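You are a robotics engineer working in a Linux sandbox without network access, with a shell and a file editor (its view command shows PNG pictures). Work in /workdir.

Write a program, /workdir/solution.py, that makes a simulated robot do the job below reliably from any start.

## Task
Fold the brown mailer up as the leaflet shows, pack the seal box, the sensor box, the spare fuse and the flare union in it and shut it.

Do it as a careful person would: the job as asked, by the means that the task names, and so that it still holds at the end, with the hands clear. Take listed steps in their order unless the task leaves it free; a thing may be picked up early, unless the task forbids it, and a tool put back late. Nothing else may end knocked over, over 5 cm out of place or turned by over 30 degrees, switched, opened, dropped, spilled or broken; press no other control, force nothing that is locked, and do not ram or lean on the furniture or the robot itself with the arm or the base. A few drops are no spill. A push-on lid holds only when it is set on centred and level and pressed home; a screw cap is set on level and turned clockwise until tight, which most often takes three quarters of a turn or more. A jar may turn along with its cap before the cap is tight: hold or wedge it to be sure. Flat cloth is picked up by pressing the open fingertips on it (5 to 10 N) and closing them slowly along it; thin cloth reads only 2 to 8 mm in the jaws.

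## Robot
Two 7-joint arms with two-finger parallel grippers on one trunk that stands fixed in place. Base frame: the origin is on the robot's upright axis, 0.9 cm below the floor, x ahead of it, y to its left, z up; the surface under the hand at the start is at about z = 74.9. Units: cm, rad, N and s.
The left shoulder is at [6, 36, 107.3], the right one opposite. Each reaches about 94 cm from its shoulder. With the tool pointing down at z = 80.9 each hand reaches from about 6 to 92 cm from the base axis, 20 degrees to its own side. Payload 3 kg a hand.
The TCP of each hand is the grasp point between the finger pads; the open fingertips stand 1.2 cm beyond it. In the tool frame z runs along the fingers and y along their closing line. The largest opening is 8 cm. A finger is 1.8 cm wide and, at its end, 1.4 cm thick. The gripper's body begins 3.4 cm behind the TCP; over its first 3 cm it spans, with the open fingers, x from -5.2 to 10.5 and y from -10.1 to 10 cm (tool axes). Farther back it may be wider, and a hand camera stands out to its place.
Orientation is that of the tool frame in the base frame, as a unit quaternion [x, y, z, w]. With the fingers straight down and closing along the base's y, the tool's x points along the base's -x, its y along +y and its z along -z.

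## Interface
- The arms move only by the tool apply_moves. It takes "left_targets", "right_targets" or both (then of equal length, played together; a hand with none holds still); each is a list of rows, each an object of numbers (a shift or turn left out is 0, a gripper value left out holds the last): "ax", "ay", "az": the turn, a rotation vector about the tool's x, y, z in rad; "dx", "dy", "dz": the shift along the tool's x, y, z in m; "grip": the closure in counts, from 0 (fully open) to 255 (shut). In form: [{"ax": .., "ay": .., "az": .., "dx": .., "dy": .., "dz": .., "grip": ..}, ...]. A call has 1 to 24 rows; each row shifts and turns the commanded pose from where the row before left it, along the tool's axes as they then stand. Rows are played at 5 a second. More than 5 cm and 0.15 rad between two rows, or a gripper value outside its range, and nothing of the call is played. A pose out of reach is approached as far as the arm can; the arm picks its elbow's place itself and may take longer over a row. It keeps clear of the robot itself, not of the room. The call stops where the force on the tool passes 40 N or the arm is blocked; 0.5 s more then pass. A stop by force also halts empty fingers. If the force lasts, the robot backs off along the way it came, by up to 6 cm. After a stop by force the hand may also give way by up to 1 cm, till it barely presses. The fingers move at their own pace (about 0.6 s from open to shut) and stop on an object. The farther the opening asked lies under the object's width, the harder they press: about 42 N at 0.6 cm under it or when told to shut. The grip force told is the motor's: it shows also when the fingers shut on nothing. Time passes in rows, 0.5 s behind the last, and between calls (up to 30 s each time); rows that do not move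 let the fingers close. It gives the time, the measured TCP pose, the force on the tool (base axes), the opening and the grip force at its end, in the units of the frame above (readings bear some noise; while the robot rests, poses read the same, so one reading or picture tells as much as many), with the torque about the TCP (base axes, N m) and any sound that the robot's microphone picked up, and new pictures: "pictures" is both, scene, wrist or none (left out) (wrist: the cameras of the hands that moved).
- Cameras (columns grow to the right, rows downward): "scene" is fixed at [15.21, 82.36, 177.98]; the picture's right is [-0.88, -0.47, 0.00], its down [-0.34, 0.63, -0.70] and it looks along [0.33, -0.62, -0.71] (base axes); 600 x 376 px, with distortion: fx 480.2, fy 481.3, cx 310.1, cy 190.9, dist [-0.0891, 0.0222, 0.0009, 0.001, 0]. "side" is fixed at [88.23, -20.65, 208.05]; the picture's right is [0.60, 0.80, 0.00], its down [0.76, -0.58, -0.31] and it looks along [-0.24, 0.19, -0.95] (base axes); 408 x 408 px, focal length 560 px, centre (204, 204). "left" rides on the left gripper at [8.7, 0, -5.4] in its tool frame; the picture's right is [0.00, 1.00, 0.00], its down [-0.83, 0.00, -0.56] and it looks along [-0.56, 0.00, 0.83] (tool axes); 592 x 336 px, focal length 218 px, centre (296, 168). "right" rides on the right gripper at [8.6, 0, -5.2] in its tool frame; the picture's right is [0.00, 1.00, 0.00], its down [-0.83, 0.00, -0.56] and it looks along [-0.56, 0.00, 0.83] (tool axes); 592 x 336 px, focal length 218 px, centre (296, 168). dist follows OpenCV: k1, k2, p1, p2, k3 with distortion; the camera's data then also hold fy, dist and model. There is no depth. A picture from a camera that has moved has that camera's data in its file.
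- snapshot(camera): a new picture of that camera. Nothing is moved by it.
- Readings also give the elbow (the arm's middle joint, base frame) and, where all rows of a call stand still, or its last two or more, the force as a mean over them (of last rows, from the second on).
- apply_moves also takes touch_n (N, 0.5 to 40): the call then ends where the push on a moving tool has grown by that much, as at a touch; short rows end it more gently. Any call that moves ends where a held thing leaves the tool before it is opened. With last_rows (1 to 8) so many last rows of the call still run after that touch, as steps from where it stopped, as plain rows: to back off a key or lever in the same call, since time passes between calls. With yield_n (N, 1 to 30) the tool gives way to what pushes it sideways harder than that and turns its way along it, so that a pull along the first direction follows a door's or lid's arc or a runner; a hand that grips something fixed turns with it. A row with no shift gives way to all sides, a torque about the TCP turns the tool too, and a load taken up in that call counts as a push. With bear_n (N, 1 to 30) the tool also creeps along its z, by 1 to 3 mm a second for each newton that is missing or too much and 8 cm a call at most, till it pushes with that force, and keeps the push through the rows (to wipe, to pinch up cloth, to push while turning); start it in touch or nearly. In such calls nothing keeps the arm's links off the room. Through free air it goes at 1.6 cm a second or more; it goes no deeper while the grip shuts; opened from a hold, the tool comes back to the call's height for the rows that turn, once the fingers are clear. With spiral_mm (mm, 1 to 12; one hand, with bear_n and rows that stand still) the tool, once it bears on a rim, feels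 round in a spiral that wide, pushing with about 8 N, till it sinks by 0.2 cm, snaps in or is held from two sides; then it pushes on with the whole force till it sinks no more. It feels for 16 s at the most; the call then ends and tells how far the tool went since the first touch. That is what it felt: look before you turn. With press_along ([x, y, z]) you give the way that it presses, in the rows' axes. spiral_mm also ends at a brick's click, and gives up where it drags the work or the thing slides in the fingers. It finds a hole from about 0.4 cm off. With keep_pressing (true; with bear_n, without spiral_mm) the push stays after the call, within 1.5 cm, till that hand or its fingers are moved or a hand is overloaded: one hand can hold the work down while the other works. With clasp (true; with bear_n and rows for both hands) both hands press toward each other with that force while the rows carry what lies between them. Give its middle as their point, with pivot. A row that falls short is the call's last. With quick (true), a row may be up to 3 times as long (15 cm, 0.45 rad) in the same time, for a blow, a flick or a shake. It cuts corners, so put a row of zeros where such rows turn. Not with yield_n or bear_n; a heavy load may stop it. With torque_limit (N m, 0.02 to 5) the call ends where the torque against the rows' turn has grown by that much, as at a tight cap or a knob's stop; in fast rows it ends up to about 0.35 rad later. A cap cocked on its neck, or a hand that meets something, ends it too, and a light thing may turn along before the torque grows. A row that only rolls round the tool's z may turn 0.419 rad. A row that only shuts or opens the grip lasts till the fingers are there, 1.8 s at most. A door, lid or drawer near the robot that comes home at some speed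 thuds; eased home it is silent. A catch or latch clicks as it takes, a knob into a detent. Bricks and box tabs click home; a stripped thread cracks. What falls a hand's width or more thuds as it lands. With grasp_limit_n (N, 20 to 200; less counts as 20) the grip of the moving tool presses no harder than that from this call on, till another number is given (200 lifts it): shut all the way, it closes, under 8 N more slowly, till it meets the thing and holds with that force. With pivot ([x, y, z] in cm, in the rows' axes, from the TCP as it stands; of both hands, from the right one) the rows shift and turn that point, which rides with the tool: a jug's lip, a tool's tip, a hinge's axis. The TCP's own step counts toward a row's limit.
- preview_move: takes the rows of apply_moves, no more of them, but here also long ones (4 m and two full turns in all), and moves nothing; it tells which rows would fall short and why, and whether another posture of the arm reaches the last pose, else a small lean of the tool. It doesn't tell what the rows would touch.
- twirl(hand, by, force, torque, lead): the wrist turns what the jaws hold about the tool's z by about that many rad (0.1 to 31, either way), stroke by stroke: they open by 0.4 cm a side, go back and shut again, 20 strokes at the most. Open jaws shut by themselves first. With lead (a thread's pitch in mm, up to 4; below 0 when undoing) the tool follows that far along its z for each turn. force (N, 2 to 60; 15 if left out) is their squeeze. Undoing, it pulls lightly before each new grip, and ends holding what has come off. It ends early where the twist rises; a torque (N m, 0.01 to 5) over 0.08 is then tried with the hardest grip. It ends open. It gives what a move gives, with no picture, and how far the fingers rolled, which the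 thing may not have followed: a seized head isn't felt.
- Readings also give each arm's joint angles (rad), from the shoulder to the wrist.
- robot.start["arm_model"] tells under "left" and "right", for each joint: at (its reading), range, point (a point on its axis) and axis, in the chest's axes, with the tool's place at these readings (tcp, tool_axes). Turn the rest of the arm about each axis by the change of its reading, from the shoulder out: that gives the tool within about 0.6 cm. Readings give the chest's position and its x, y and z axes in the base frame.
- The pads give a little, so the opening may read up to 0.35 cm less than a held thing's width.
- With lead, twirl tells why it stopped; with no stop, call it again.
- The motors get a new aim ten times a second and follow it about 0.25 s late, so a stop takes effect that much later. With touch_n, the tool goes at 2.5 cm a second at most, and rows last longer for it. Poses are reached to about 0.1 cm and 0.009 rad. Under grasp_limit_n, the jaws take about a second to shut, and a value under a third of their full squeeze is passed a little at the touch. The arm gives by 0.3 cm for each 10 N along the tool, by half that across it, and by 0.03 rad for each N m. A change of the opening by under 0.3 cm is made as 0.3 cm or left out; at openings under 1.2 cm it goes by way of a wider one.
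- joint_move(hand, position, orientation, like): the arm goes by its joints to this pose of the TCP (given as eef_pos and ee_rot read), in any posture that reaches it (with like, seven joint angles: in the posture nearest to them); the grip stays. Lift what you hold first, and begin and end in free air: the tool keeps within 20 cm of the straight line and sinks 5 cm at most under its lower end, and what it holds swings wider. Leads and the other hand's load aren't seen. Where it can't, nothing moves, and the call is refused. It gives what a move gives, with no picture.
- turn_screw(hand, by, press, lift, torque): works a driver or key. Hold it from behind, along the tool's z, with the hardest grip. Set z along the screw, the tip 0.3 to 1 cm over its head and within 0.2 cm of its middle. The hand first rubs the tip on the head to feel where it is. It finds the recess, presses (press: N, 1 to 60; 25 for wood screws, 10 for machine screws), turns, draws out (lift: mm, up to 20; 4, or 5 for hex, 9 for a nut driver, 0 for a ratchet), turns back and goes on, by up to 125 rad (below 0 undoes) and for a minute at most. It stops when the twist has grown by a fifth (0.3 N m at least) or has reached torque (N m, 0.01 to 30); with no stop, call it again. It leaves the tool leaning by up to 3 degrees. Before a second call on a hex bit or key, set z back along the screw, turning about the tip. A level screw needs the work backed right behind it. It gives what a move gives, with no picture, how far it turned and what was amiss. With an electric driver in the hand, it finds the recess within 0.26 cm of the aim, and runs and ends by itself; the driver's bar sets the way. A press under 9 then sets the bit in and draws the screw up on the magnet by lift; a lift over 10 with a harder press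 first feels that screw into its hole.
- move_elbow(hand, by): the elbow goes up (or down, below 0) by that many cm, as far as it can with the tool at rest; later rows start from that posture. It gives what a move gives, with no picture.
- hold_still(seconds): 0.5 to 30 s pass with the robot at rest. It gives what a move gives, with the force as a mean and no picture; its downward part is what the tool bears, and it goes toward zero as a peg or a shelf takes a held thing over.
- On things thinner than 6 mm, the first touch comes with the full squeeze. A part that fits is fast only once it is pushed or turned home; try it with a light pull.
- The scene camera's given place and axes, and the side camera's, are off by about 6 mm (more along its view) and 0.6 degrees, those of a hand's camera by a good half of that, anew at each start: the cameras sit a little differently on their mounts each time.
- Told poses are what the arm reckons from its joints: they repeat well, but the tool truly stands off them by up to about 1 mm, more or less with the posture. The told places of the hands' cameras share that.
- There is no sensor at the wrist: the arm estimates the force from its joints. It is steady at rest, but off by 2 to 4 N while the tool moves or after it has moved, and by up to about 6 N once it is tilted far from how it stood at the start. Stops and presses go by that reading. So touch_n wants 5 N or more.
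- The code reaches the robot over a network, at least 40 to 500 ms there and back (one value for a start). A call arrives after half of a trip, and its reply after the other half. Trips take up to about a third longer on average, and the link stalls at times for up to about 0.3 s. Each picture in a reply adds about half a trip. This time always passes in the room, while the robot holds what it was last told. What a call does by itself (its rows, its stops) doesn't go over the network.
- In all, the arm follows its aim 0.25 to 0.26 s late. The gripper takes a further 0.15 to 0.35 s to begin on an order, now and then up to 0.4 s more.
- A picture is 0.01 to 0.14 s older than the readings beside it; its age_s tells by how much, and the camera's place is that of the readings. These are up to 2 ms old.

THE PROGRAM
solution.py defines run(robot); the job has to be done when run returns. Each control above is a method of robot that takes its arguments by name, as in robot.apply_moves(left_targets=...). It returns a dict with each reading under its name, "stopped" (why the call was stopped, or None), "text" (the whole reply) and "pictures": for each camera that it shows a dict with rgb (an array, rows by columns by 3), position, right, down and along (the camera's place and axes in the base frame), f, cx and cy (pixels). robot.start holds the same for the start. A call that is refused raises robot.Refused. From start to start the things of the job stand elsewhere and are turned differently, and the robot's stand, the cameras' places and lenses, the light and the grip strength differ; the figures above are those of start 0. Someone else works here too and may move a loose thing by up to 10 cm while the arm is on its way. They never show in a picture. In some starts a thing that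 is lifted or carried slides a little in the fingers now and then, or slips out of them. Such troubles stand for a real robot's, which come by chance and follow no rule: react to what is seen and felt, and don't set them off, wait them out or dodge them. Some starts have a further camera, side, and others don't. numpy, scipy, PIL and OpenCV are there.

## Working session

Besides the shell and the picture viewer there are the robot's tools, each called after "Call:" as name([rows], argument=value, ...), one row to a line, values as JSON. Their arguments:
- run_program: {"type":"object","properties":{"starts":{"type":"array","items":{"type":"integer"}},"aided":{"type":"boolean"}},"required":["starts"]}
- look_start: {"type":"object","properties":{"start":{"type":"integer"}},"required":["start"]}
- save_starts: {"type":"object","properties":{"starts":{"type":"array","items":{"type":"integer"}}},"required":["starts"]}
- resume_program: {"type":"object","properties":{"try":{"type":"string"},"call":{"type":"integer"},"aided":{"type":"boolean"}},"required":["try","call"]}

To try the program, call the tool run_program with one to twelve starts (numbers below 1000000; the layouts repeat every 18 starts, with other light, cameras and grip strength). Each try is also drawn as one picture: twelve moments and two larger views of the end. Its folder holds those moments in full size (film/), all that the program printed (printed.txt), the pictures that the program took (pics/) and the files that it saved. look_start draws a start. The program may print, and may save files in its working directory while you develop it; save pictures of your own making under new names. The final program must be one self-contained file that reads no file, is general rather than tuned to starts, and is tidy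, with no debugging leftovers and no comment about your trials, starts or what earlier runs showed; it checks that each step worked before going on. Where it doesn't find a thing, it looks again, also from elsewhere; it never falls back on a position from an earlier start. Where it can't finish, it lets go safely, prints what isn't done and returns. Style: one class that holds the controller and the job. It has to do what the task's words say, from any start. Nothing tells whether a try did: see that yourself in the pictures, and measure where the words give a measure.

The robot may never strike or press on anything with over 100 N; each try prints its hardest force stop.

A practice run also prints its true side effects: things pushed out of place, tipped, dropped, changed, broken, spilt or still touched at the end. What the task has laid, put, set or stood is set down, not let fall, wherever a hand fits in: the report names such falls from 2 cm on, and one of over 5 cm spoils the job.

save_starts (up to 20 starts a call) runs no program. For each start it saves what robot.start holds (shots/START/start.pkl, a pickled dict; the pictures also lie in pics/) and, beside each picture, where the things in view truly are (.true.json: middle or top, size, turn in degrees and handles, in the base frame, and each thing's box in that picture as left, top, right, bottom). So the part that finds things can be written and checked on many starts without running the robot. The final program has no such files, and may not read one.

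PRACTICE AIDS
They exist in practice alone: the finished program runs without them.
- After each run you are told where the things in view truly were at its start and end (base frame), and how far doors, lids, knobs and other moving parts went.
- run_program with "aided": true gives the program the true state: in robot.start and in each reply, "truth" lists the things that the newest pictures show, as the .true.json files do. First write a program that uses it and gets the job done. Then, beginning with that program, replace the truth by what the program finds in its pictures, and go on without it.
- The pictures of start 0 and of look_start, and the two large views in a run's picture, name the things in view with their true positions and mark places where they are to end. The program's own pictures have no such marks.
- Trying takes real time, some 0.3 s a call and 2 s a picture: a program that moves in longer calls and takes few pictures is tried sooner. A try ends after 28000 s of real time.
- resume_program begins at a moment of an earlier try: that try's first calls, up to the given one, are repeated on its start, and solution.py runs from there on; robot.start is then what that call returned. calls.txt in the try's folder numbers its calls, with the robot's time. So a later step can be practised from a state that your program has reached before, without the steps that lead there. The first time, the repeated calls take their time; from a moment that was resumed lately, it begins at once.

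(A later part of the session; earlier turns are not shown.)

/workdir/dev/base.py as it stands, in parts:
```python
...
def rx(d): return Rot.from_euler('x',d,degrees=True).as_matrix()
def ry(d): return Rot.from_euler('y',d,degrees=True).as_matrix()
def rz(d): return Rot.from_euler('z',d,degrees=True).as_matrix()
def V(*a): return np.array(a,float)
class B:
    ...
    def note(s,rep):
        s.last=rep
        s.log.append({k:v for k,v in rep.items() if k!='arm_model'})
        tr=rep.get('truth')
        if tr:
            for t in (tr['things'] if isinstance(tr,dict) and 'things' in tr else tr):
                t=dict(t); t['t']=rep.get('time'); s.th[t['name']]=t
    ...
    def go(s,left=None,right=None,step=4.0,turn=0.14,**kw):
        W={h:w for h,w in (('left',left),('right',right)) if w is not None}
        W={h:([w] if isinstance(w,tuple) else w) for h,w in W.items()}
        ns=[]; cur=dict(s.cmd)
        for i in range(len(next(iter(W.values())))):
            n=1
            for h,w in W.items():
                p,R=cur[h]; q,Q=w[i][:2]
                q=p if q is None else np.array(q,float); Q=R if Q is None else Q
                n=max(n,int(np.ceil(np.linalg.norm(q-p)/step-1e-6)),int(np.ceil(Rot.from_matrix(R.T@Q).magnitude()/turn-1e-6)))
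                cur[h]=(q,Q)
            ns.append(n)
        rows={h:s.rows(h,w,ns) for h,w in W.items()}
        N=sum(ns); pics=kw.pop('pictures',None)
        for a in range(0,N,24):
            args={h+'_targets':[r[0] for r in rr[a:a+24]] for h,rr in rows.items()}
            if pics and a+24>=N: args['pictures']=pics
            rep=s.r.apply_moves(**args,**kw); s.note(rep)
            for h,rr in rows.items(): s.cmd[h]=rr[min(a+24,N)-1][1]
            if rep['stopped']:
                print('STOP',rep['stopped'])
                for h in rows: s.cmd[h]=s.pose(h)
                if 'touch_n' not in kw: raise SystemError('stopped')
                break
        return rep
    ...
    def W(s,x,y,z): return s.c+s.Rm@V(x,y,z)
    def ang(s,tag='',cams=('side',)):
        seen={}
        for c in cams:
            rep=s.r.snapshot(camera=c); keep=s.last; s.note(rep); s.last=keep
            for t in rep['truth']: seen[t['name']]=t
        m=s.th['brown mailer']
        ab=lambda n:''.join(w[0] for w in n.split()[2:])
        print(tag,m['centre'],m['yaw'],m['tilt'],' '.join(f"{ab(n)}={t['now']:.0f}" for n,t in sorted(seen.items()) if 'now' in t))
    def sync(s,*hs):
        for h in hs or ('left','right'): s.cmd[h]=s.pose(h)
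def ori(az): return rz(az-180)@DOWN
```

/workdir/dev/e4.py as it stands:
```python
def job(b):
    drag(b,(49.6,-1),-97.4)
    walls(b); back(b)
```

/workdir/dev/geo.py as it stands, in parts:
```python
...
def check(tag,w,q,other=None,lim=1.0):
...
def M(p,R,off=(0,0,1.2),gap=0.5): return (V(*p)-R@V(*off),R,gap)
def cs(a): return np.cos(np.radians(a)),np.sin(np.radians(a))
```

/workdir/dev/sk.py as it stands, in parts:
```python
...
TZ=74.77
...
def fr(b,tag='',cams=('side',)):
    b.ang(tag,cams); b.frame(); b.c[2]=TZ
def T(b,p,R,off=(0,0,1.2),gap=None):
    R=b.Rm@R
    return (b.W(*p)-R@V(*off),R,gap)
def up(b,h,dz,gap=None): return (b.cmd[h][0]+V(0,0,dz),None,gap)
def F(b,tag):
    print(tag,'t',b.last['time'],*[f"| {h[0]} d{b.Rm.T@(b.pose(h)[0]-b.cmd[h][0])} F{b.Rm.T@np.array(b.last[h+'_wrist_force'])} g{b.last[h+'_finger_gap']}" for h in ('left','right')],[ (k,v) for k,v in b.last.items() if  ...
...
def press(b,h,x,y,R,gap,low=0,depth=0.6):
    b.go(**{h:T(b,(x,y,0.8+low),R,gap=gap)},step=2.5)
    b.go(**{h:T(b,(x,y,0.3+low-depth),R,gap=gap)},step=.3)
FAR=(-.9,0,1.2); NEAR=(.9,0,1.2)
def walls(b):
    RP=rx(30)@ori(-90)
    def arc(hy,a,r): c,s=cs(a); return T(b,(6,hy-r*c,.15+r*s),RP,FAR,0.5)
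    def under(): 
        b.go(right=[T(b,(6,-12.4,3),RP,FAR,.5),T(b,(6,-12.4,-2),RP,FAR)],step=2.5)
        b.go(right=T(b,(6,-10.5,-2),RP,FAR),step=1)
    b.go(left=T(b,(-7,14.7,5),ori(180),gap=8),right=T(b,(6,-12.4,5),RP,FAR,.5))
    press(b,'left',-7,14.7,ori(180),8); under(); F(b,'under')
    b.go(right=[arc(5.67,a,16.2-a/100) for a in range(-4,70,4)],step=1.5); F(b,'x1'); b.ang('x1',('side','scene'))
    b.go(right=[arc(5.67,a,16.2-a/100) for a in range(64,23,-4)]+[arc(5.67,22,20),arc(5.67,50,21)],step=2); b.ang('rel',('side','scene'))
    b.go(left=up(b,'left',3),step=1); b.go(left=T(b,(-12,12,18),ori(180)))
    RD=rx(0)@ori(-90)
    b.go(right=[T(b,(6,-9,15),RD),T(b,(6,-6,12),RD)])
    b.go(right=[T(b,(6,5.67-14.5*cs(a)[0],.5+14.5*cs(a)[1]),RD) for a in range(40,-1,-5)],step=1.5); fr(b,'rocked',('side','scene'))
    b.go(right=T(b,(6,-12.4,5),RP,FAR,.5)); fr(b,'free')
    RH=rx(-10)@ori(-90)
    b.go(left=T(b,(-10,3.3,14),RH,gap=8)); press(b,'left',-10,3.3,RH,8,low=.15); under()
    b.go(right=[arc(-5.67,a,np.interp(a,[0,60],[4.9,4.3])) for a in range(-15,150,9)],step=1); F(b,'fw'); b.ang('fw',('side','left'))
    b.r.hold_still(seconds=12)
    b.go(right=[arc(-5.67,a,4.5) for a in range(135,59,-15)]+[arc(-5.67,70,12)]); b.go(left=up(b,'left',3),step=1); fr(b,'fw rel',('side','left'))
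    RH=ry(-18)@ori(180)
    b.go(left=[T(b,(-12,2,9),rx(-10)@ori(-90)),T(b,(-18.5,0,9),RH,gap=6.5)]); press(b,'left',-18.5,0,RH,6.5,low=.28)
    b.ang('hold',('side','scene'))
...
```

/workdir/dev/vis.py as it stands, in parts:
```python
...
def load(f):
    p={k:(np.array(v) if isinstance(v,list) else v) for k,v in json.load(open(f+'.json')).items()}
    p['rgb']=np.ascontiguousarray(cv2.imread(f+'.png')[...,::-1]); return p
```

```bash
cd /workdir && cat > /tmp/c1.py <<'E'
import sys; sys.path.insert(0,'/workdir/dev')
from geo import *
q=dict(fw=88,bw=88)
hold=M((-7.5,-5.67,4.9),ry(-15)@ori(180),(0,0,0),.3)
print('back ear')
for a in (-15,0,20,40,60,75):
    c,s=cs(a); r=4.3
    R=rz(-a)@ry(24)@ori(0)
    check(a,M((9.48+r*c+.15*s,5.67-r*s+.15*c,3.3),R,(0,-2.75,1.2),5.5),{**q,'rbe':max(a,0)},hold)
for a in (110,125,140,150):
    c,s=cs(a); r=4.0; n=1.4*s+.85*abs(c)+.15
    check(a,M((9.48+r*c+n*s,5.67-r*s+n*c,3.2),rx(24)@ori(-90),(0,0,1.2),0),{**q,'rbe':a},hold)
print('side')
q.update(rbe=90,rfe=90)
for a in (10,30,60,85):
    c,s=cs(a); r=11
    check(a,M((9.85+r*c,-1,.15+r*s),ry(np.interp(a,[10,60],[25,5]))@ori(0),(-.9,0,1.2),4.5),{**q,'row':a},hold)
for a in (40,60,85):
    c,s=cs(a); r=11
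    check(a,M((9.85+r*c,-1,.15+r*s),rx(10)@ori(-90),(0,3.65,1.2),4.5),{**q,'row':a},hold)
for a in (20,50,90,130):
    c,s=cs(a); r=4.6
    check(a,M((9.5-r*s+.7,-.5,6.3+r*c),rx(10)@ori(-90),(0,2.95,1.2),4.5),{**q,'row':90,'rwt':a/2,'riw':a/2},hold)
E
python3 /tmp/c1.py
```

```text
back ear
-15 [14.78  4.4   4.4 ] f-/rbe 0.8; body/rlw 0.8; sbox/rlw 0.0
0 [14.27  3.07  4.4 ] f-/rbe 0.0; body/rlw 0.8; sbox/rlw 1.0
20 [13.09  1.59  4.4 ] f-/rbe 0.0
40 [11.48  0.6   4.4 ] f-/rbe 0.0; body/fw 0.9; body/rfe 0.9
60 [9.62 0.22 4.4 ] f-/rbe 0.0; body/fw 0.7
75 [8.21 0.37 4.4 ] f-/rbe 0.0; body/fw 0.8
110 [9.76 0.82 4.3 ] f+/rbe 0.0
125 [8.65 0.88 4.3 ] f+/rbe 0.1
140 [7.51 1.31 4.3 ] f+/rbe 0.1; body/O.sbox 1.0
150 [6.81 1.81 4.3 ] f+/rbe 0.1; f-/rbe 0.8; body/O.sbox 0.4
side
10 [22.01 -1.    2.77] f+/riw 0.0; f-/riw 0.0
30 [20.59 -1.    6.53] f+/riw 0.0; f-/riw 0.0
60 [16.35 -1.   10.79] f+/riw 0.0; f-/riw 0.0
85 [11.81 -1.   12.23] f+/riw 0.0; f-/riw 0.0; body/rlw 0.1
40 [21.93 -1.21  8.4 ] f+/riw 0.0
60 [19.   -1.21 10.86] f+/riw 0.0
85 [14.46 -1.21 12.29] f+/riw 0.0
20 [11.58 -0.71 11.8 ] f+/riw 0.0
50 [ 9.63 -0.71 10.44] f+/riw 0.0
90 [ 8.55 -0.71  7.48] f+/riw 0.0; f-/row 0.8; f-/rwt 0.8
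130 [ 9.63 -0.71  4.52] f+/riw 0.0
```

```bash
cd /workdir && python3 - <<'E'
s=open('dev/sk.py').read()
i=s.index('def walls(b):')
s=s[:i]+'''
HOME=[0.25,-0.05,0.08,2.28,0,0.85,0.3]
def home(b,h,az=180):
    sg=1 if h=='left' else -1
    q=list(HOME); q[6]-=np.radians(az-180)
    rep=b.r.joint_move(hand=h,position=[50,26*sg,TZ+27],orientation=Rot.from_matrix(ori(az)).as_quat().tolist(),like=q); b.note(rep); b.sync(h)
    print('home',h,np.array(rep[h+'_joint angles']))
def walls(b):
    RP=rx(30)@ori(-90); X=3.2
    def arc(hy,a,r): c,s=cs(a); return T(b,(X,hy-r*c,.15+r*s),RP,FAR,0.5)
    def under(): 
        b.go(right=[T(b,(X,-12.4,3),RP,FAR,.5),T(b,(X,-12.4,-2),RP,FAR)],step=2.5)
        b.go(right=T(b,(X,-10.5,-2),RP,FAR),step=1)
    b.go(left=T(b,(-7,14.7,5),ori(180),gap=8),right=T(b,(X,-12.4,5),RP,FAR,.5))
    press(b,'left',-7,14.7,ori(180),8); under()
    b.go(right=[arc(5.67,a,16.2-a/100) for a in range(-4,70,4)],step=1.5); b.r.hold_still(seconds=5)
    b.go(right=[arc(5.67,a,16.2-a/100) for a in range(64,23,-4)]+[arc(5.67,22,20),arc(5.67,50,21)],step=2)
    b.go(left=up(b,'left',3),step=1); b.go(left=T(b,(-12,12,20),ori(120)))
    RD=rx(0)@ori(-90)
    b.go(right=[T(b,(6,-9,15),RD),T(b,(6,-6,12),RD)])
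    b.go(right=[T(b,(6,5.67-14.5*cs(a)[0],.5+14.5*cs(a)[1]),RD) for a in range(45,-1,-5)],step=1.5)
    b.go(right=T(b,(X,-12.4,5),RP,FAR,.5)); fr(b,'free',('side','left'))
    RH=ori(90)
    b.go(left=T(b,(-2,3.3,16),RH,gap=8)); press(b,'left',-2,3.3,RH,8,depth=.95); under(); F(b,'under')
    for aa in (range(-15,50,9),range(57,100,9),range(102,150,9)):
        b.go(right=[arc(-5.67,a,np.interp(a,[0,60],[4.9,4.6])) for a in aa],step=1); F(b,'fw')
    b.ang('fw',('side','left'))
    b.r.hold_still(seconds=12); F(b,'fw')
    b.go(right=[arc(-5.67,a,4.5) for a in range(135,59,-15)]+[arc(-5.67,70,12)]); b.go(left=up(b,'left',3),step=1); fr(b,'fw rel',('side','left'))
    b.go(left=[up(b,'left',12),T(b,(-3,-5.67,14),ori(180))],right=[up(b,'right',8),T(b,(25,-5,22),ori(-90))]); home(b,'right')
def pinch(b,h,x,R,z=4.7):
    b.go(**{h:[T(b,(x,-5.67,11),R,(0,0,0),4),T(b,(x,-5.67,z),R,(0,0,0),4)]},step=2.5)
    b.go(**{h:(None,None,0)}); F(b,'pinch')
def carry(b,h,c1,yaw1):
    p,R=b.cmd[h]; pl=b.Rm.T@(p-b.c); Rl=b.Rm.T@R
    b.c=V(*c1,TZ); b.Rm=rz(yaw1)
    b.go(**{h:[(p+V(0,0,.3),R),(b.W(*pl)+V(0,0,.3),b.Rm@Rl),(b.W(*pl),None)]},step=2,turn=.08); fr(b,'carried')
def back(b):
    pinch(b,'left',-3,ori(180)); carry(b,'left',(53,2),-125); b.go(left=(None,None,6.5))
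    RH=ry(-18)@ori(180)
    b.go(left=[up(b,'left',5),T(b,(-18.5,0,9),RH,gap=6.5)]); press(b,'left',-18.5,0,RH,6.5,low=.28,depth=.9)
    fr(b,'hold',('side','right'))
    RP=rx(-15)@ori(-90)
    def arc(a,r): c,s=cs(a); return T(b,(2,5.67+r*c,.15+r*s),RP,NEAR,8)
    a0=b.th['brown mailer back wall']['now']; print('a0',a0)
    b.go(right=[arc(a0+18,28),arc(a0-5,24)]); 
    b.go(right=[arc(a0-4,20.6)],step=1)
    b.go(right=[arc(a,20.3) for a in np.linspace(a0,90,12)],step=2); F(b,'90'); b.ang('90',('side',))
    b.go(right=[arc(a,20.1) for a in np.linspace(95,151,12)],step=2); F(b,'151'); b.ang('151',('side','left'))
    b.r.hold_still(seconds=12)
    b.go(right=[arc(a,20.3) for a in np.linspace(145,75,8)]+[arc(75,26)]); fr(b,'rel',('side','left'))
    b.go(left=up(b,'left',9),right=T(b,(25,0,25),ori(-90)),step=2); home(b,'right')
'''
open('dev/sk.py','w').write(s)
s=open('dev/base.py').read()
s=s.replace("            if rep['stopped']:","            if 'out of reach' in rep['text']: print([l for l in rep['text'].splitlines() if 'out of reach' in l]); raise SystemError\n            if rep['stopped']:")
open('dev/base.py','w').write(s)
E
cat dev/base.py dev/sk.py dev/e4.py > solution.py
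```

```text
(no output)
```

Call:
run_program(starts=[3], aided=true)

```text
start 3: the program ran to its end; ended at 23 s after 13 calls; force stops 0; side effects: kit mailer front is still touched; kit mailer back is still touched; kit mailer lid is still touched; picture: runs/016_start3/film.png
truly, at the start (base frame, cm): brown mailer middle [54.8, 4.7, 74.9], turned -79.0 degrees; seal box middle [71.0, 32.1, 75.7], turned 94.0 degrees; brown mailer inside top [55.2, 4.8, 75.1], turned -79.0 degrees; sensor box middle [61.3, 31.8, 75.7], turned 139.0 degrees; spare fuse middle [48.9, -26.6, 76.0], turned 58.0 degrees; flare union middle [68.4, -32.4, 75.7], turned 119.0 degrees; brown mailer left wall top middle [51.8, 20.5, 74.9], turned to 0.0 degrees (shut 90.0, open 0.0); brown mailer right inner wall middle [58.3, -14.2, 74.9], turned to 0.0 degrees (shut 90.0, open 0.0); brown mailer left inner wall middle [51.2, 23.7, 74.9], turned to 0.0 degrees (shut 90.0, open 0.0); brown mailer left outer wall middle [52.4, 17.3, 74.9], turned to -0.0 degrees (shut 90.0, open 0.0); brown mailer right wall top middle [57.7, -11.1, 74.9], turned to 0.0 degrees (shut 90.0, open 0.0); brown mailer left front ear middle [44.2, 15.0, 74.9], turned to -0.0 degrees (shut 90.0, open 0.0); brown mailer right outer wall middle [57.1, -7.8, 74.9], turned to -0.0 degrees (shut 90.0, open 0.0); brown mailer right front ear middle [48.7, -8.6, 74.9], turned to -0.0 degrees (shut 90.0, open 0.0); brown mailer left back ear middle [60.9, 18.1, 74.9], turned to 0.0 degrees (shut 90.0, open 0.0); brown mailer right back ear middle [65.3, -5.5, 74.9], turned to 0.0 degrees (shut 90.0, open 0.0)
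truly, at the end (base frame, cm): brown mailer middle [53.0, -1.6, 80.3], turned -98.0 degrees; seal box middle [71.0, 32.1, 75.7], turned 94.0 degrees; brown mailer inside top [53.3, -1.7, 80.0], turned -98.0 degrees; sensor box middle [61.3, 31.8, 75.7], turned 139.0 degrees; spare fuse middle [48.8, -27.0, 76.0], turned 60.0 degrees; flare union middle [68.4, -32.4, 75.7], turned 119.0 degrees; brown mailer front wall middle [49.5, -1.1, 88.2], turned to 5.1 degrees (shut 90.0, open 0.0); brown mailer left lid wing middle [68.3, 7.1, 74.9], turned to 0.2 degrees (shut 90.0, open 0.0); brown mailer lid middle [66.7, -3.6, 74.9], turned to 3.0 degrees (shut 90.0, open 0.0); brown mailer left back ear middle [59.9, 9.5, 75.1], turned to 0.0 degrees (shut 90.0, open 0.0); brown mailer right front ear middle [47.8, -13.0, 88.1], turned to 0.0 degrees (shut 90.0, open 0.0); brown mailer back wall middle [58.3, -2.4, 75.1], turned to 61.3 degrees (shut 90.0, open 0.0); brown mailer tuck flap middle [74.7, -4.8, 74.9], turned to 0.0 degrees (shut 90.0, open 0.0); brown mailer left outer wall middle [54.8, 11.0, 80.3], turned to 0.0 degrees (shut 90.0, open 0.0); brown mailer right outer wall middle [51.1, -14.3, 80.3], turned to -0.1 degrees (shut 90.0, open 0.0); brown mailer left wall top middle [55.3, 14.3, 80.3], turned to -0.1 degrees (shut 90.0, open 0.0)
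truly, parts that move: brown mailer left wall top turns from 90 (shut) to 0 (open) degrees: 0 at the start, -0.1 to 0 on the way, -0.1 at the end; brown mailer right inner wall turns from 90 (shut) to 0 (open) degrees: 0 at the start, 0 to 0 on the way, 0 at the end; brown mailer left inner wall turns from 90 (shut) to 0 (open) degrees: 0 at the start, 0 to 0.1 on the way, 0.1 at the end; brown mailer left outer wall turns from 90 (shut) to 0 (open) degrees: -0 at the start, -0 to -0 on the way, 0 at the end; brown mailer right wall top turns from 90 (shut) to 0 (open) degrees: 0 at the start, 0 to 0 on the way, -0 at the end; brown mailer left front ear turns from 90 (shut) to 0 (open) degrees: -0 at the start, -0 to -0 on the way, 0 at the end; brown mailer right outer wall turns from 90 (shut) to 0 (open) degrees: -0 at the start, -0.1 to -0 on the way, -0.1 at the end; brown mailer right front ear turns from 90 (shut) to 0 (open) degrees: -0 at the start, -0 to -0 on the way, 0 at the end
begin [54.8, 4.7, 74.9] -79.0 0 lbe=0 lfe=-0 liw=0 low=-0 lwt=0 rbe=0 rfe=-0 riw=0 row=-0 rwt=0
dragged [49.7, -1.1, 74.9] -98.0 0 lbe=0 lfe=0 liw=0 low=0 lwt=-0 rbe=0 rfe=0 riw=0 row=0 rwt=-0
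['right hand out of reach, approached as far as the arm can: row 19 (row 19: the arm would meet the other arm; short by 0.4 cm and 0.0 rad)']
```

```bash
cd /workdir && cat > dev/arm.py <<'E'
import pickle
from geo import *
S=pickle.load(open('/workdir/shots/3/start.pkl','rb')); AM=S['arm_model']; CH=V(0,0,107.3)
def fk(h,q):
    m=AM[h]; R=np.eye(3); t=np.zeros(3); P=[];A=[]
    for i in range(7):
        p=np.array(m['point'][i]); a=np.array(m['axis'][i]); P.append(R@p+t+CH); A.append(R@a)
        H=Rot.from_rotvec(a*(q[i]-m['at'][i])).as_matrix(); t=t+R@(p-H@p); R=R@H
    return R@np.array(m['tcp'])+t+CH, R@np.array(m['tool_axes']).T, np.array(P), np.array(A)
NOM=V(0.25,-0.05,0.08,2.28,0,0.85,0.3)
def ik(h,p,R,q=None):
    q=NOM.copy() if q is None else q.copy(); rg=np.array(AM[h]['range'])
    for i in range(200):
        t,Q,P,A=fk(h,q); e=np.r_[(p-t)/30,Rot.from_matrix(R@Q.T).as_rotvec()]
        if np.linalg.norm(e)<1e-3: break
        J=np.vstack([np.cross(A,t-P).T/30,A.T]); e*=min(1,.15/np.linalg.norm(e))
        q=np.clip(q+J.T@np.linalg.solve(J@J.T+1e-3*np.eye(6),e),rg[:,0],rg[:,1])
    return q,np.linalg.norm(p-t)
def chain(h,q):
    t,R,P,A=fk(h,q); L=lambda a,b,n:np.linspace(a,b,n)
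    return {'upper':L(P[0],P[3],10),'fore':L(P[3],P[4],20),'wrist':L(P[4],t-20.7*R[:,2],5),'flange':L(t-20.7*R[:,2],t-12*R[:,2],5),'hand':L(t+R@V(0,-7,-7),t+R@V(0,7,-7),8)}
def gaps(ql,qr):
    a,b=chain('left',ql),chain('right',qr)
    return sorted((round(float(np.linalg.norm(a[i][:,None]-b[j],axis=-1).min()),1),i,j) for i in a for j in b)
E
python3 - <<'E'
import sys; sys.path.insert(0,'/workdir/dev')
from arm import *
import glob
L=pickle.load(open('/workdir/runs/016_start3/log.pkl','rb'))
r=L[-1]; ql,qr=r['left_joint angles'],r['right_joint angles']
print(ql,qr,fk('left',ql)[0],r['left_eef_pos'],gaps(ql,qr)[:5])
mins={}
for f in glob.glob('/workdir/runs/0*/log.pkl'):
    for r in pickle.load(open(f,'rb')):
        if 'time' in r:
            for d,i,j in gaps(r['left_joint angles'],r['right_joint angles']):
                k=tuple(sorted((i,j))); mins[k]=min(mins.get(k,(99,)),(d,f[14:17],r['time']))
for k in mins: print(k,mins[k])
E
```

```text
[0.154, 0.887, 0.386, 1.635, -0.457, 0.716, -0.946] [1.885, 0.393, -1.171, 2.52, -0.391, 0.15, 1.321] [65.4   3.72 76.36] [65.37, 3.75, 76.34] [(15.0, 'fore', 'hand'), (15.8, 'wrist', 'hand'), (18.5, 'hand', 'hand'), (20.8, 'flange', 'hand'), (21.2, 'fore', 'flange')]
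('hand', 'hand') (11.0, '003', 16.5)
('flange', 'hand') (11.2, '009', 53.6)
('hand', 'wrist') (13.7, '009', 53.6)
('fore', 'hand') (15.0, '016', 23.1)
('flange', 'flange') (11.2, '009', 53.6)
('flange', 'wrist') (11.2, '009', 53.6)
('wrist', 'wrist') (12.6, '009', 53.6)
('flange', 'fore') (17.3, '003', 14.6)
('fore', 'wrist') (17.3, '003', 14.6)
('fore', 'fore') (23.0, '003', 14.6)
('fore', 'upper') (41.6, '016', 18.4)
('hand', 'upper') (35.8, '015', 28.4)
('upper', 'wrist') (34.0, '016', 23.1)
('flange', 'upper') (34.0, '016', 23.1)
('upper', 'upper') (44.2, '015', 18.7)
```

```bash
cd /workdir && python3 - <<'E'
import sys; sys.path.insert(0,'/workdir/dev')
from arm import *
import glob
for f in sorted(glob.glob('/workdir/runs/0*/log.pkl')):
    for r in pickle.load(open(f,'rb')):
        if 'meet' in r['text']: print(f,r['time'],[l for l in r['text'].splitlines() if 'meet' in l],gaps(r['left_joint angles'],r['right_joint angles'])[:4])
def two(tag,l,r,c=(50,0),yaw=-97):
    o=V(*c,74.8); Rm=rz(yaw)
    ql,el=ik('left',o+Rm@l[0],Rm@l[1]); qr,er=ik('right',o+Rm@r[0],Rm@r[1])
    print(tag,round(el,1),round(er,1),gaps(ql,qr)[:3])
FAR=(-.9,0,1.2); RP=rx(30)@ori(-90)
for yaw in (-77,-103):
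  print(yaw)
  for X,xl in ((3.2,-7),(6,-7),(8,-8)):
    c,s=cs(68); two(f'x1 {X}',M((xl,14.7,0),ori(180)),M((X,5.67-15.5*c,15.5*s),RP,FAR),yaw=yaw)
  for X,xl in ((3.2,-2),(4.5,-3)):
   for a in (90,147):
    c,s=cs(a); two(f'fw {X} {a}',M((xl,3.3,0),ori(90)),M((X,-5.67-4.6*c,4.6*s),RP,FAR),yaw=yaw)
    two(f'   tilted',M((xl,3.3,0),ry(-12)@ori(90)),M((X,-5.67-4.6*c,4.6*s),ry(15)@RP,FAR),yaw=yaw)
hold=M((-7.5,-5.67,4.9),ry(-15)@ori(180),(0,0,0),.3)
c,s=cs(85); two('ear1',hold,M((9.48+4.3*c,5.67-4.3*s,3.3),rz(-85)@ry(24)@ori(0),(0,-3.1,1.2)),(56,0),-90)
two('ear2',hold,M((6.6,2.6,3),rx(25)@ori(-90),(0,4.7,1.2)),(56,0),-90)
two('side',hold,M((5.6,-.5,6.3),rx(10)@ori(-90),(0,2.95,1.2)),(56,0),-90)
c,s=cs(151); two('back',M((-18.5,0,0),ry(-18)@ori(180)),M((2,5.67+20*c,20*s),rx(-15)@ori(-90)),(53,2),-125)
c,s=cs(120); two('back',M((-18.5,0,0),ry(-18)@ori(180)),M((2,5.67+20*c,20*s),rx(-15)@ori(-90)),(53,2),-125)
E
```

```text
/workdir/runs/016_start3/log.pkl 23.1 ['right hand out of reach, approached as far as the arm can: row 19 (row 19: the arm would meet the other arm; short by 0.4 cm and 0.0 rad)'] [(15.0, 'fore', 'hand'), (15.8, 'wrist', 'hand'), (18.5, 'hand', 'hand'), (20.8, 'flange', 'hand')]
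-77
x1 3.2 0.0 0.0 [(16.6, 'fore', 'hand'), (16.7, 'wrist', 'hand'), (18.3, 'hand', 'hand')]
x1 6 0.0 0.0 [(18.4, 'fore', 'hand'), (18.4, 'wrist', 'hand'), (19.0, 'hand', 'hand')]
x1 8 0.0 0.0 [(20.2, 'hand', 'hand'), (20.4, 'wrist', 'hand'), (20.5, 'fore', 'hand')]
fw 3.2 90 0.0 0.0 [(14.0, 'flange', 'hand'), (14.2, 'hand', 'hand'), (16.0, 'wrist', 'hand')]
   tilted 0.0 0.4 [(14.1, 'hand', 'hand'), (14.2, 'flange', 'hand'), (16.6, 'wrist', 'hand')]
fw 3.2 147 0.0 0.0 [(10.1, 'hand', 'hand'), (10.8, 'flange', 'hand'), (13.5, 'flange', 'flange')]
   tilted 0.0 0.0 [(10.0, 'hand', 'hand'), (10.6, 'flange', 'hand'), (13.3, 'hand', 'flange')]
fw 4.5 90 0.0 0.0 [(14.0, 'flange', 'hand'), (14.2, 'hand', 'hand'), (16.7, 'wrist', 'hand')]
   tilted 0.0 0.7 [(14.2, 'hand', 'hand'), (15.0, 'flange', 'hand'), (17.9, 'wrist', 'hand')]
fw 4.5 147 0.0 0.0 [(10.1, 'hand', 'hand'), (10.8, 'flange', 'hand'), (13.6, 'hand', 'flange')]
   tilted 0.0 0.0 [(10.0, 'hand', 'hand'), (11.5, 'flange', 'hand'), (14.0, 'hand', 'flange')]
-103
x1 3.2 0.0 0.0 [(12.4, 'fore', 'hand'), (13.8, 'wrist', 'hand'), (18.3, 'hand', 'hand')]
x1 6 0.0 0.0 [(14.5, 'fore', 'hand'), (15.4, 'wrist', 'hand'), (19.0, 'hand', 'hand')]
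x1 8 0.0 0.0 [(16.7, 'fore', 'hand'), (17.3, 'wrist', 'hand'), (20.2, 'hand', 'hand')]
fw 3.2 90 0.0 0.0 [(2.6, 'fore', 'flange'), (2.6, 'fore', 'wrist'), (8.5, 'fore', 'fore')]
   tilted 0.0 0.2 [(10.4, 'fore', 'flange'), (10.4, 'fore', 'wrist'), (10.4, 'hand', 'hand')]
fw 3.2 147 0.0 0.0 [(3.6, 'fore', 'flange'), (3.6, 'fore', 'wrist'), (5.6, 'hand', 'hand')]
   tilted 0.0 0.0 [(6.4, 'hand', 'hand'), (10.4, 'hand', 'flange'), (10.6, 'flange', 'hand')]
fw 4.5 90 0.0 0.0 [(3.6, 'fore', 'flange'), (3.6, 'fore', 'wrist'), (9.9, 'hand', 'hand')]
   tilted 0.0 0.0 [(10.7, 'hand', 'hand'), (11.6, 'fore', 'hand'), (11.7, 'wrist', 'hand')]
fw 4.5 147 0.0 0.0 [(4.6, 'fore', 'flange'), (4.6, 'fore', 'wrist'), (5.7, 'hand', 'hand')]
   tilted 0.0 0.0 [(6.5, 'hand', 'hand'), (11.5, 'flange', 'hand'), (11.5, 'hand', 'flange')]
ear1 0.0 0.0 [(9.4, 'hand', 'hand'), (12.4, 'flange', 'hand'), (17.0, 'hand', 'flange')]
ear2 0.0 0.0 [(13.7, 'hand', 'hand'), (16.8, 'flange', 'hand'), (20.9, 'hand', 'flange')]
side 0.0 0.0 [(11.2, 'hand', 'hand'), (12.9, 'flange', 'hand'), (18.2, 'wrist', 'hand')]
back 0.0 0.0 [(16.9, 'fore', 'hand'), (16.9, 'wrist', 'hand'), (19.0, 'hand', 'hand')]
back 0.0 0.0 [(17.4, 'fore', 'hand'), (17.4, 'wrist', 'hand'), (20.8, 'flange', 'hand')]
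```

```bash
cd /workdir
python3 - <<'E'
s=open('dev/sk.py').read()
s=s.replace("RP=rx(30)@ori(-90); X=3.2","RP=rx(30)@ori(-90); X=7")
s=s.replace("b.go(left=T(b,(-7,14.7,5),ori(180),gap=8)","RH=ry(-15)@ori(180)\n    b.go(left=T(b,(-6.5,14.7,5),RH,gap=8)")
s=s.replace("press(b,'left',-7,14.7,ori(180),8); under()","press(b,'left',-6.5,14.7,RH,8,low=.23); under()")
s=s.replace("    b.go(right=T(b,(X,-12.4,5),RP,FAR,.5)); fr(b,'free'","    X=3.2; b.go(right=T(b,(X,-12.4,5),RP,FAR,.5)); fr(b,'free'")
open('dev/sk.py','w').write(s)
E
cat dev/base.py dev/sk.py dev/e4.py > solution.py
```

```text
(no output)
```

Call:
run_program(starts=[3], aided=true)

```text
start 3: the program ran to its end; ended at 134 s after 62 calls; force stops 0; side effects: none; picture: runs/017_start3/film.png
truly, at the start (base frame, cm): brown mailer middle [54.8, 4.7, 74.9], turned -79.0 degrees; seal box middle [71.0, 32.1, 75.7], turned 94.0 degrees; brown mailer inside top [55.2, 4.8, 75.1], turned -79.0 degrees; sensor box middle [61.3, 31.8, 75.7], turned 139.0 degrees; spare fuse middle [48.9, -26.6, 76.0], turned 58.0 degrees; flare union middle [68.4, -32.4, 75.7], turned 119.0 degrees; brown mailer left wall top middle [51.8, 20.5, 74.9], turned to 0.0 degrees (shut 90.0, open 0.0); brown mailer right inner wall middle [58.3, -14.2, 74.9], turned to 0.0 degrees (shut 90.0, open 0.0); brown mailer left inner wall middle [51.2, 23.7, 74.9], turned to 0.0 degrees (shut 90.0, open 0.0); brown mailer left outer wall middle [52.4, 17.3, 74.9], turned to -0.0 degrees (shut 90.0, open 0.0); brown mailer right wall top middle [57.7, -11.1, 74.9], turned to 0.0 degrees (shut 90.0, open 0.0); brown mailer left front ear middle [44.2, 15.0, 74.9], turned to -0.0 degrees (shut 90.0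, open 0.0); brown mailer right outer wall middle [57.1, -7.8, 74.9], turned to -0.0 degrees (shut 90.0, open 0.0); brown mailer right front ear middle [48.7, -8.6, 74.9], turned to -0.0 degrees (shut 90.0, open 0.0); brown mailer left back ear middle [60.9, 18.1, 74.9], turned to 0.0 degrees (shut 90.0, open 0.0); brown mailer right back ear middle [65.3, -5.5, 74.9], turned to 0.0 degrees (shut 90.0, open 0.0)
truly, at the end (base frame, cm): brown mailer middle [53.2, 1.9, 74.9], turned -126.0 degrees; seal box middle [71.0, 32.1, 75.7], turned 94.0 degrees; brown mailer inside top [53.5, 1.7, 75.1], turned -126.0 degrees; sensor box middle [61.3, 31.8, 75.7], turned 139.0 degrees; spare fuse middle [48.8, -27.0, 76.0], turned 60.0 degrees; flare union middle [68.4, -32.4, 75.7], turned 119.0 degrees; brown mailer left inner wall middle [64.4, 17.6, 74.9], turned to 0.2 degrees (shut 90.0, open 0.0); brown mailer left wall top middle [62.5, 15.0, 74.9], turned to -0.2 degrees (shut 90.0, open 0.0); brown mailer left lid wing middle [65.0, 6.8, 86.3], turned to 0.2 degrees (shut 90.0, open 0.0); brown mailer left front ear middle [55.3, 15.1, 77.7], turned to -0.6 degrees (shut 90.0, open 0.0); brown mailer left outer wall middle [60.6, 12.3, 74.9], turned to 0.0 degrees (shut 90.0, open 0.0); brown mailer left back ear middle [65.1, 8.1, 77.7], turned to -1.0 degrees (shut 90.0, open 0.0); brown mailer lid middle [58.7, -2.0, 86.2], turned to 7.9 degrees (shut 90.0, open 0.0); brown mailer front wall middle [48.3, 5.4, 77.8], turned to 83.9 degrees (shut 90.0, open 0.0); brown mailer back wall middle [58.2, -1.7, 77.9], turned to 80.7 degrees (shut 90.0, open 0.0); brown mailer right lid wing middle [52.3, -10.9, 86.3], turned to 0.0 degrees (shut 90.0, open 0.0)
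truly, parts that move: brown mailer left wall top turns from 90 (shut) to 0 (open) degrees: 0 at the start, -0.3 to 0 on the way, -0.2 at the end; brown mailer right inner wall turns from 90 (shut) to 0 (open) degrees: 0 at the start, 0 to 0 on the way, 0 at the end; brown mailer left inner wall turns from 90 (shut) to 0 (open) degrees: 0 at the start, 0 to 0.3 on the way, 0.2 at the end; brown mailer left outer wall turns from 90 (shut) to 0 (open) degrees: -0 at the start, -0 to 0.4 on the way, 0 at the end; brown mailer right wall top turns from 90 (shut) to 0 (open) degrees: 0 at the start, 0 to 0 on the way, -0 at the end; brown mailer left front ear turns from 90 (shut) to 0 (open) degrees: -0 at the start, -14.1 to -0 on the way, -0.6 at the end; brown mailer right outer wall turns from 90 (shut) to 0 (open) degrees: -0 at the start, -0.2 to 0.3 on the way, 0 at the end; brown mailer right front ear turns from 90 (shut) to 0 (open) degrees: -0 at the start, -14.1 to -0 on the way, -0.6 at the end
begin [54.8, 4.7, 74.9] -79.0 0 lbe=0 lfe=-0 liw=0 low=-0 lwt=0 rbe=0 rfe=-0 riw=0 row=-0 rwt=0
dragged [49.7, -1.1, 74.9] -99.0 0 lbe=0 lfe=0 liw=0 low=0 lwt=-0 rbe=0 rfe=0 riw=0 row=0 rwt=-0
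free [49.6, -1.1, 74.9] -98.0 0 fw=1 lbe=0 lfe=0 llw=0 low=0 l=0 rfe=0 row=0 rwt=-0 tf=0
under t 53.1 | l d[0.11 0.02 0.97] F[-4.58 -6.2  25.1 ] g8.0 | r d[-0.01 -0.1   0.01] F[-0.55 -1.09 -0.6 ] g0.4 []
fw t 55.5 | l d[0.15 0.16 0.99] F[-3.84 -2.16 25.5 ] g8.0 | r d[-0.   -0.16 -0.05] F[ 0.87 -4.02 -4.5 ] g0.4 []
fw t 57.2 | l d[0.16 0.17 0.97] F[-3.17 -1.86 24.7 ] g8.0 | r d[-0.04 -0.19  0.16] F[-0.41 -5.01 -2.2 ] g0.4 []
fw t 59.1 | l d[0.16 0.17 0.97] F[-3.3  -1.68 24.5 ] g8.0 | r d[-0.04 -0.24  0.53] F[ 1.9  -5.59 10.3 ] g0.4 []
fw [49.8, -1.2, 74.9] -98.0 0 bw=29 fw=141 lbe=0 lfe=-13 low=0 lwt=-0 l=0 rfe=-13 row=0 rwt=-0
fw t 59.1 | l d[0.16 0.17 0.97] F[-3.3  -1.68 24.5 ] g8.0 | r d[-0.04 -0.24  0.53] F[ 1.9  -5.59 10.3 ] g0.4 []
fw rel [49.7, -1.2, 74.9] -98.0 0 bw=29 fw=84 lbe=0 lfe=-1 low=0 lwt=-0 l=0 rbe=0 rfe=-1 row=0
home right [ 0.2  -0.22  0.03  2.46  0.01  0.91  0.22]
pinch t 87.0 | l d[ 0.03 -0.04 -0.04] F[-1.8  -0.86  2.1 ] g0.29 | r d[ 0.02  0.03 -0.03] F[-0.66  0.41  0.1 ] g0.4 []
carried [53.0, 2.1, 75.0] -125.0 0 bw=28 fw=90 lbe=0 lfe=-1 liw=0 low=0 lwt=-0 rfe=-1 row=0 rwt=-0
hold [53.2, 1.9, 74.9] -126.0 0 bw=27 fw=84 lbe=0 lfe=-1 liw=0 llw=0 low=-0 lwt=-0 l=0 rlw=0
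a0 27.4
90 t 107.7 | l d[0.03 0.03 0.91] F[ 2.78 -8.24 26.1 ] g6.5 | r d[0.03 0.12 0.  ] F[ 0.3   1.46 -0.5 ] g8.0 []
90 [53.2, 1.9, 74.9] -126.0 0 bw=84 lbe=0 lfe=-1 liw=0 llw=0 low=0 lwt=-0 l=8 rlw=0 tf=2
151 t 111.2 | l d[0.03 0.03 0.91] F[ 3.12 -7.87 26.5 ] g6.5 | r d[ 0.01  0.21 -0.03] F[-0.73  1.69  0.9 ] g8.0 []
151 [53.2, 1.9, 74.9] -126.0 0 fw=84 lbe=-3 lfe=-1 liw=0 llw=0 low=0 lwt=-0 l=20 rlw=0 tf=2
rel [53.2, 1.9, 74.9] -126.0 0 fw=84 lbe=-1 lfe=-1 liw=0 llw=0 low=0 lwt=-0 l=8 rlw=0 tf=2
home right [ 0.2  -0.22  0.02  2.46  0.01  0.89  0.21]
```

```bash
cd /workdir
cat >> dev/sk.py <<'E'
MX=np.diag([-1.,1,1]); MY=np.diag([1.,-1,1])
def side_tools(b,sg):
    w,h=('right','left') if sg>0 else ('left','right')
    def S(p,R,off=(0,0,1.2),gap=None):
        if sg<0: p=MX@V(*p); R=MX@R@MY; off=MY@V(*off)
        return T(b,p,R,off,gap)
    return w,h,S
def ears(b,sg):
    w,h,S=side_tools(b,sg); go=lambda ws,**k:b.go(**{w:ws},**k)
    def e1(a,r=4.3,z=3.3,g=6.3,n=.15):
        c,s=cs(a); return S((9.48+r*c+n*s,5.67+.4-r*s+n*c,z),rz(-a)@ry(24)@ori(0),(0,-g/2,1.2),g)
    go([e1(0,10,10,8,1),e1(0,7,3.3,8,1),e1(0,4.3,3.3,8,1)],step=2.5)
    go([e1(a) for a in range(5,86,8)]); F(b,'be85'); b.ang('be85',('side',w))
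    go([e1(a) for a in range(75,29,-9)]+[e1(30,8,4),e1(30,12,8)]); b.ang('rel',('side',w))
    def e2(a,t,r=4.0,z=3.0):
        c,s=cs(a); n=.15+.7*abs(s)+.9*abs(c); return S((9.48+r*c+n*s,t*(5.67+.4-r*s+n*c),z),rx(25 if t>0 else 10)@ori(-90),(0,4.7,1.2),8)
    go([e2(30,1,8,7),e2(25,1,7,4),e2(25,1,4,4)],step=2)
    go([e2(a,1,4,np.interp(a,[30,80],[4,3])) for a in range(35,156,10)],step=1); F(b,'be155'); b.ang('be155',('side',w,h))
    b.r.hold_still(seconds=12)
    go([e2(a,1) for a in range(140,69,-14)]+[e2(70,1,5,8)]); b.ang('rel',('side',w,h))
    go([e2(-20,-1,4.5,9),e2(-20,-1,4,2.6)],step=3)
    go([e2(a,-1,4,2.6) for a in range(-5,156,10)],step=1); F(b,'fe155'); b.ang('fe155',('side',w,h))
    b.r.hold_still(seconds=12)
    go([e2(a,-1) for a in range(140,69,-14)]+[e2(70,-1,4,9)]); b.ang('rel',('side',w,h))
def hold_front(b,sg):
    w,h,S=side_tools(b,sg); R=ry(-15)@ori(180)
    b.go(**{h:[S((-8.5,-6.1,11),R,(0,0,0),4),S((-7.3,-6.1,4.9),R,(0,0,0),4)]},step=2.5)
    b.go(**{h:S((-7.3,-5.67,4.9),R,(0,0,0),0)}); F(b,'pinch')
E
cat > dev/e5.py <<'E'
def job(b):
    hold_front(b,1); carry(b,'left',(57,2),-90)
    b.go(left=up(b,'left',-.3)); F(b,'down')
    ears(b,1)
E
cat dev/base.py dev/sk.py dev/e5.py > solution.py
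```

```text
(no output)
```

Call:
resume_program(try="017_start3", call=62, aided=true)

```text
start 3: the program ran to its end; ended at 202 s after 33 calls; force stops 0; side effects: kit mailer front is still touched; picture: runs/018_start3/film.png
truly, at the start (base frame, cm): brown mailer middle [54.8, 4.7, 74.9], turned -79.0 degrees; seal box middle [71.0, 32.1, 75.7], turned 94.0 degrees; brown mailer inside top [55.2, 4.8, 75.1], turned -79.0 degrees; sensor box middle [61.3, 31.8, 75.7], turned 139.0 degrees; spare fuse middle [48.9, -26.6, 76.0], turned 58.0 degrees; flare union middle [68.4, -32.4, 75.7], turned 119.0 degrees; brown mailer left wall top middle [51.8, 20.5, 74.9], turned to 0.0 degrees (shut 90.0, open 0.0); brown mailer right inner wall middle [58.3, -14.2, 74.9], turned to 0.0 degrees (shut 90.0, open 0.0); brown mailer left inner wall middle [51.2, 23.7, 74.9], turned to 0.0 degrees (shut 90.0, open 0.0); brown mailer left outer wall middle [52.4, 17.3, 74.9], turned to -0.0 degrees (shut 90.0, open 0.0); brown mailer right wall top middle [57.7, -11.1, 74.9], turned to 0.0 degrees (shut 90.0, open 0.0); brown mailer left front ear middle [44.2, 15.0, 74.9], turned to -0.0 degrees (shut 90.0, open 0.0); brown mailer right outer wall middle [57.1, -7.8, 74.9], turned to -0.0 degrees (shut 90.0, open 0.0); brown mailer right front ear middle [48.7, -8.6, 74.9], turned to -0.0 degrees (shut 90.0, open 0.0); brown mailer left back ear middle [60.9, 18.1, 74.9], turned to 0.0 degrees (shut 90.0, open 0.0); brown mailer right back ear middle [65.3, -5.5, 74.9], turned to 0.0 degrees (shut 90.0, open 0.0)
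truly, at the end (base frame, cm): brown mailer middle [57.0, 2.1, 74.9], turned -90.0 degrees; seal box middle [71.0, 32.1, 75.7], turned 94.0 degrees; brown mailer inside top [57.4, 2.1, 75.1], turned -90.0 degrees; sensor box middle [61.3, 31.8, 75.7], turned 139.0 degrees; spare fuse middle [48.8, -27.0, 76.0], turned 60.0 degrees; flare union middle [68.4, -32.4, 75.7], turned 119.0 degrees; brown mailer left front ear middle [51.3, 14.0, 77.7], turned to -0.6 degrees (shut 90.0, open 0.0); brown mailer front wall middle [51.4, 2.1, 77.9], turned to 89.9 degrees (shut 90.0, open 0.0); brown mailer left outer wall middle [57.0, 14.9, 74.9], turned to 0.2 degrees (shut 90.0, open 0.0); brown mailer right wall top middle [57.1, -14.0, 74.9], turned to -0.0 degrees (shut 90.0, open 0.0); brown mailer right front ear middle [53.8, -6.9, 77.8], turned to 102.8 degrees (shut 90.0, open 0.0); brown mailer right inner wall middle [57.1, -17.2, 74.9], turned to 0.0 degrees (shut 90.0, open 0.0); brown mailer right outer wall middle [57.1, -10.7, 74.9], turned to 0.0 degrees (shut 90.0, open 0.0); brown mailer left wall top middle [57.0, 18.2, 74.9], turned to -0.2 degrees (shut 90.0, open 0.0); brown mailer right back ear middle [61.1, -7.6, 78.3], turned to 85.3 degrees (shut 90.0, open 0.0); brown mailer right lid wing middle [65.3, -8.8, 86.1], turned to 0.0 degrees (shut 90.0, open 0.0)
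truly, parts that move: brown mailer left wall top turns from 90 (shut) to 0 (open) degrees: 0 at the start, -0.3 to 0 on the way, -0.2 at the end; brown mailer right inner wall turns from 90 (shut) to 0 (open) degrees: 0 at the start, 0 to 0 on the way, 0 at the end; brown mailer left inner wall turns from 90 (shut) to 0 (open) degrees: 0 at the start, 0 to 0.3 on the way, 0.2 at the end; brown mailer left outer wall turns from 90 (shut) to 0 (open) degrees: -0 at the start, -0 to 0.4 on the way, 0.2 at the end; brown mailer right wall top turns from 90 (shut) to 0 (open) degrees: 0 at the start, 0 to 0 on the way, -0 at the end; brown mailer left front ear turns from 90 (shut) to 0 (open) degrees: -0 at the start, -14.1 to -0 on the way, -0.6 at the end; brown mailer right outer wall turns from 90 (shut) to 0 (open) degrees: -0 at the start, -0.2 to 0.3 on the way, 0 at the end; brown mailer right front ear turns from 90 (shut) to 0 (open) degrees: -0 at the start, -14.1 to 171.1 on the way, 102.8 at the end
begin [53.2, 1.9, 74.9] -126.0 0 bw=81 fw=84 lbe=-1 lfe=-1 liw=0 llw=0 low=0 lwt=-0 l=8 rlw=0
pinch t 137.8 | l d[ 0.02  0.01 -0.01] F[-0.96 -1.07  2.8 ] g0.29 | r d[-0.01  0.   -0.01] F[-0.32 -0.24 -1.1 ] g8.0 []
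carried [57.0, 2.0, 74.9] -90.0 0 bw=78 fw=90 lbe=-1 lfe=-1 liw=0 llw=0 low=0 lwt=-0 l=8 rfe=-1
down t 141.8 | l d[0.04 0.02 0.28] F[-2.9 -1.  10.2] g0.29 | r d[-0.01 -0.01  0.  ] F[-0.8 -0.2 -1.4] g8.0 []
be85 t 149.7 | l d[0.04 0.04 0.27] F[-1.4 -0.4 10.6] g0.29 | r d[ 0.19 -0.07 -0.14] F[ 0.2 -0.  -1.2] g6.31 []
be85 [57.0, 2.0, 74.9] -90.0 0 bw=87 fw=90 lfe=-1 low=0 l=7 rbe=84 rfe=-1 rlw=0 row=0 rwt=-0
rel [57.0, 2.0, 74.9] -90.0 0 fw=90 lbe=-1 lfe=-1 low=0 lwt=-0 rbe=43 rfe=-2 riw=0 row=0 rwt=-0
be155 t 161.2 | l d[-0.    0.06  0.27] F[0.  1.1 7.6] g0.29 | r d[ 0.18 -0.18 -0.12] F[-1.  -1.   0.5] g8.0 []
be155 [57.1, 2.1, 74.9] -89.0 0 fw=90 lfe=-1 low=0 lwt=-0 rbe=147 rfe=-2 riw=0 rlw=0 row=0 rwt=-0
rel [57.0, 2.1, 74.9] -90.0 0 fw=90 lfe=-1 low=0 lwt=-0 rbe=85 rfe=-2 riw=0 rlw=0 row=0 rwt=-0
fe155 t 184.9 | l d[-0.09  0.06  0.24] F[-3.3 -1.2  7.2] g0.29 | r d[ 0.17 -0.11 -0.13] F[-0.4  0.3  0.1] g8.0 []
fe155 [57.1, 2.1, 74.9] -90.0 0 fw=90 lbe=-1 lfe=-1 low=0 lwt=-0 rbe=85 rfe=171 riw=0 row=0 rwt=-0
rel [57.0, 2.1, 74.9] -90.0 0 fw=90 lfe=-1 low=0 lwt=-0 rbe=85 rfe=103 riw=0 rlw=0 row=0 rwt=-0
```

```bash
cd /workdir && cat >> dev/sk.py <<'E'
def right_back(b,w,y=1.5):
    R=ori(-90); x=8 if w=='right' else -8
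    b.go(**{w:[T(b,(2.2*x,0,26),R,gap=8),T(b,(x,15,26),R),T(b,(x,15,19.5),R)]})
    b.go(**{w:T(b,(x,y,19.5),R,NEAR)},step=1.5); b.ang('pushed',('side','scene',w))
    b.go(**{w:T(b,(x,10,19.5),R,NEAR)},step=1); b.go(**{w:[T(b,(x,10,26),R),T(b,(3.2*x,0,26),R)]}); fr(b,'righted',('side','scene',w))
def heard(b):
    print([l for l in b.last['text'].splitlines() if not l.startswith(('left','right','chest','time'))])
def side(b,sg):
    w,h,S=side_tools(b,sg); go=lambda ws,**k:b.go(**{w:ws},**k); g=4.6
    p,R=b.cmd[h]; pl=b.Rm.T@(p-b.c)+V(0,0,.3); Rl=b.Rm.T@R; piv=V(-22.2*sg,0,0)
    def roll(a,dz=0): H=ry(-a*sg); return (b.W(*(piv+H@(pl-piv)))+V(0,0,dz),b.Rm@H@Rl)
    def f(a,r):
        c,s=cs(a); u=np.clip((a-35)/35,0,1)
        R=rx(10*u)@ry(25*(1-u))@ori(-90*u)
        return S((9.85+r*c+.8,-1,.15+r*s-.35*(1-u)),R,(0,g/2+.7,1.2),g)
    b.go(**{w:[f(20,20),f(8,14.5)],h:[roll(3),roll(6)]}); b.ang('rolled',('side',w))
    go(f(11,11.2),step=1)
    b.go(**{w:[f(15,11.1),f(20,11),f(25,11)],h:[roll(4),roll(2),roll(0,-.3)]},step=.5); F(b,'under'); b.ang('under',('side',w))
    go([f(a,np.interp(a,[25,90],[11,10.6])) for a in range(30,96,5)],step=1.5); F(b,'up'); b.ang('up',('side',w,h))
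    R=rx(10)@ori(-90)
    def k(x,z,gap=g): return S((x,-1,z),R,(0,gap/2,1.2),gap)
    go([k(9.2,10.5),k(7.6,9.8),k(6.4,8.6)],step=.7); F(b,'45'); b.ang('45',(w,h))
    go([k(5.7,7.4),k(5.5,6.3)],step=.7); F(b,'90'); b.ang('90',(w,h))
    go([k(5.5,4.2)],step=.5); F(b,'120'); b.ang('120',(w,h))
    go([k(5.5,2.4)],step=.5); F(b,'135'); b.ang('135',(w,h))
    for gap in (3.5,2.5,1.6,0):
        x=10.05-max(gap,1.0)/2
        go([S((x,-1,2.4),R,(0,0,1.2),gap)]*3,step=.25); F(b,gap); heard(b); b.ang(gap,(w,h))
    go([(None,None,3)]*3); heard(b); F(b,'open'); b.ang('open',(w,h,'side'))
E
cat > dev/e6.py <<'E'
def job(b):
    b.cmd['left']=(b.cmd['left'][0]-V(0,0,.27),b.cmd['left'][1])
    right_back(b,'right'); side(b,1)
E
cat dev/base.py dev/sk.py dev/e6.py > solution.py; tail -1 runs/018_start3/calls.txt
```

```text
95 201.8 s snapshot
```

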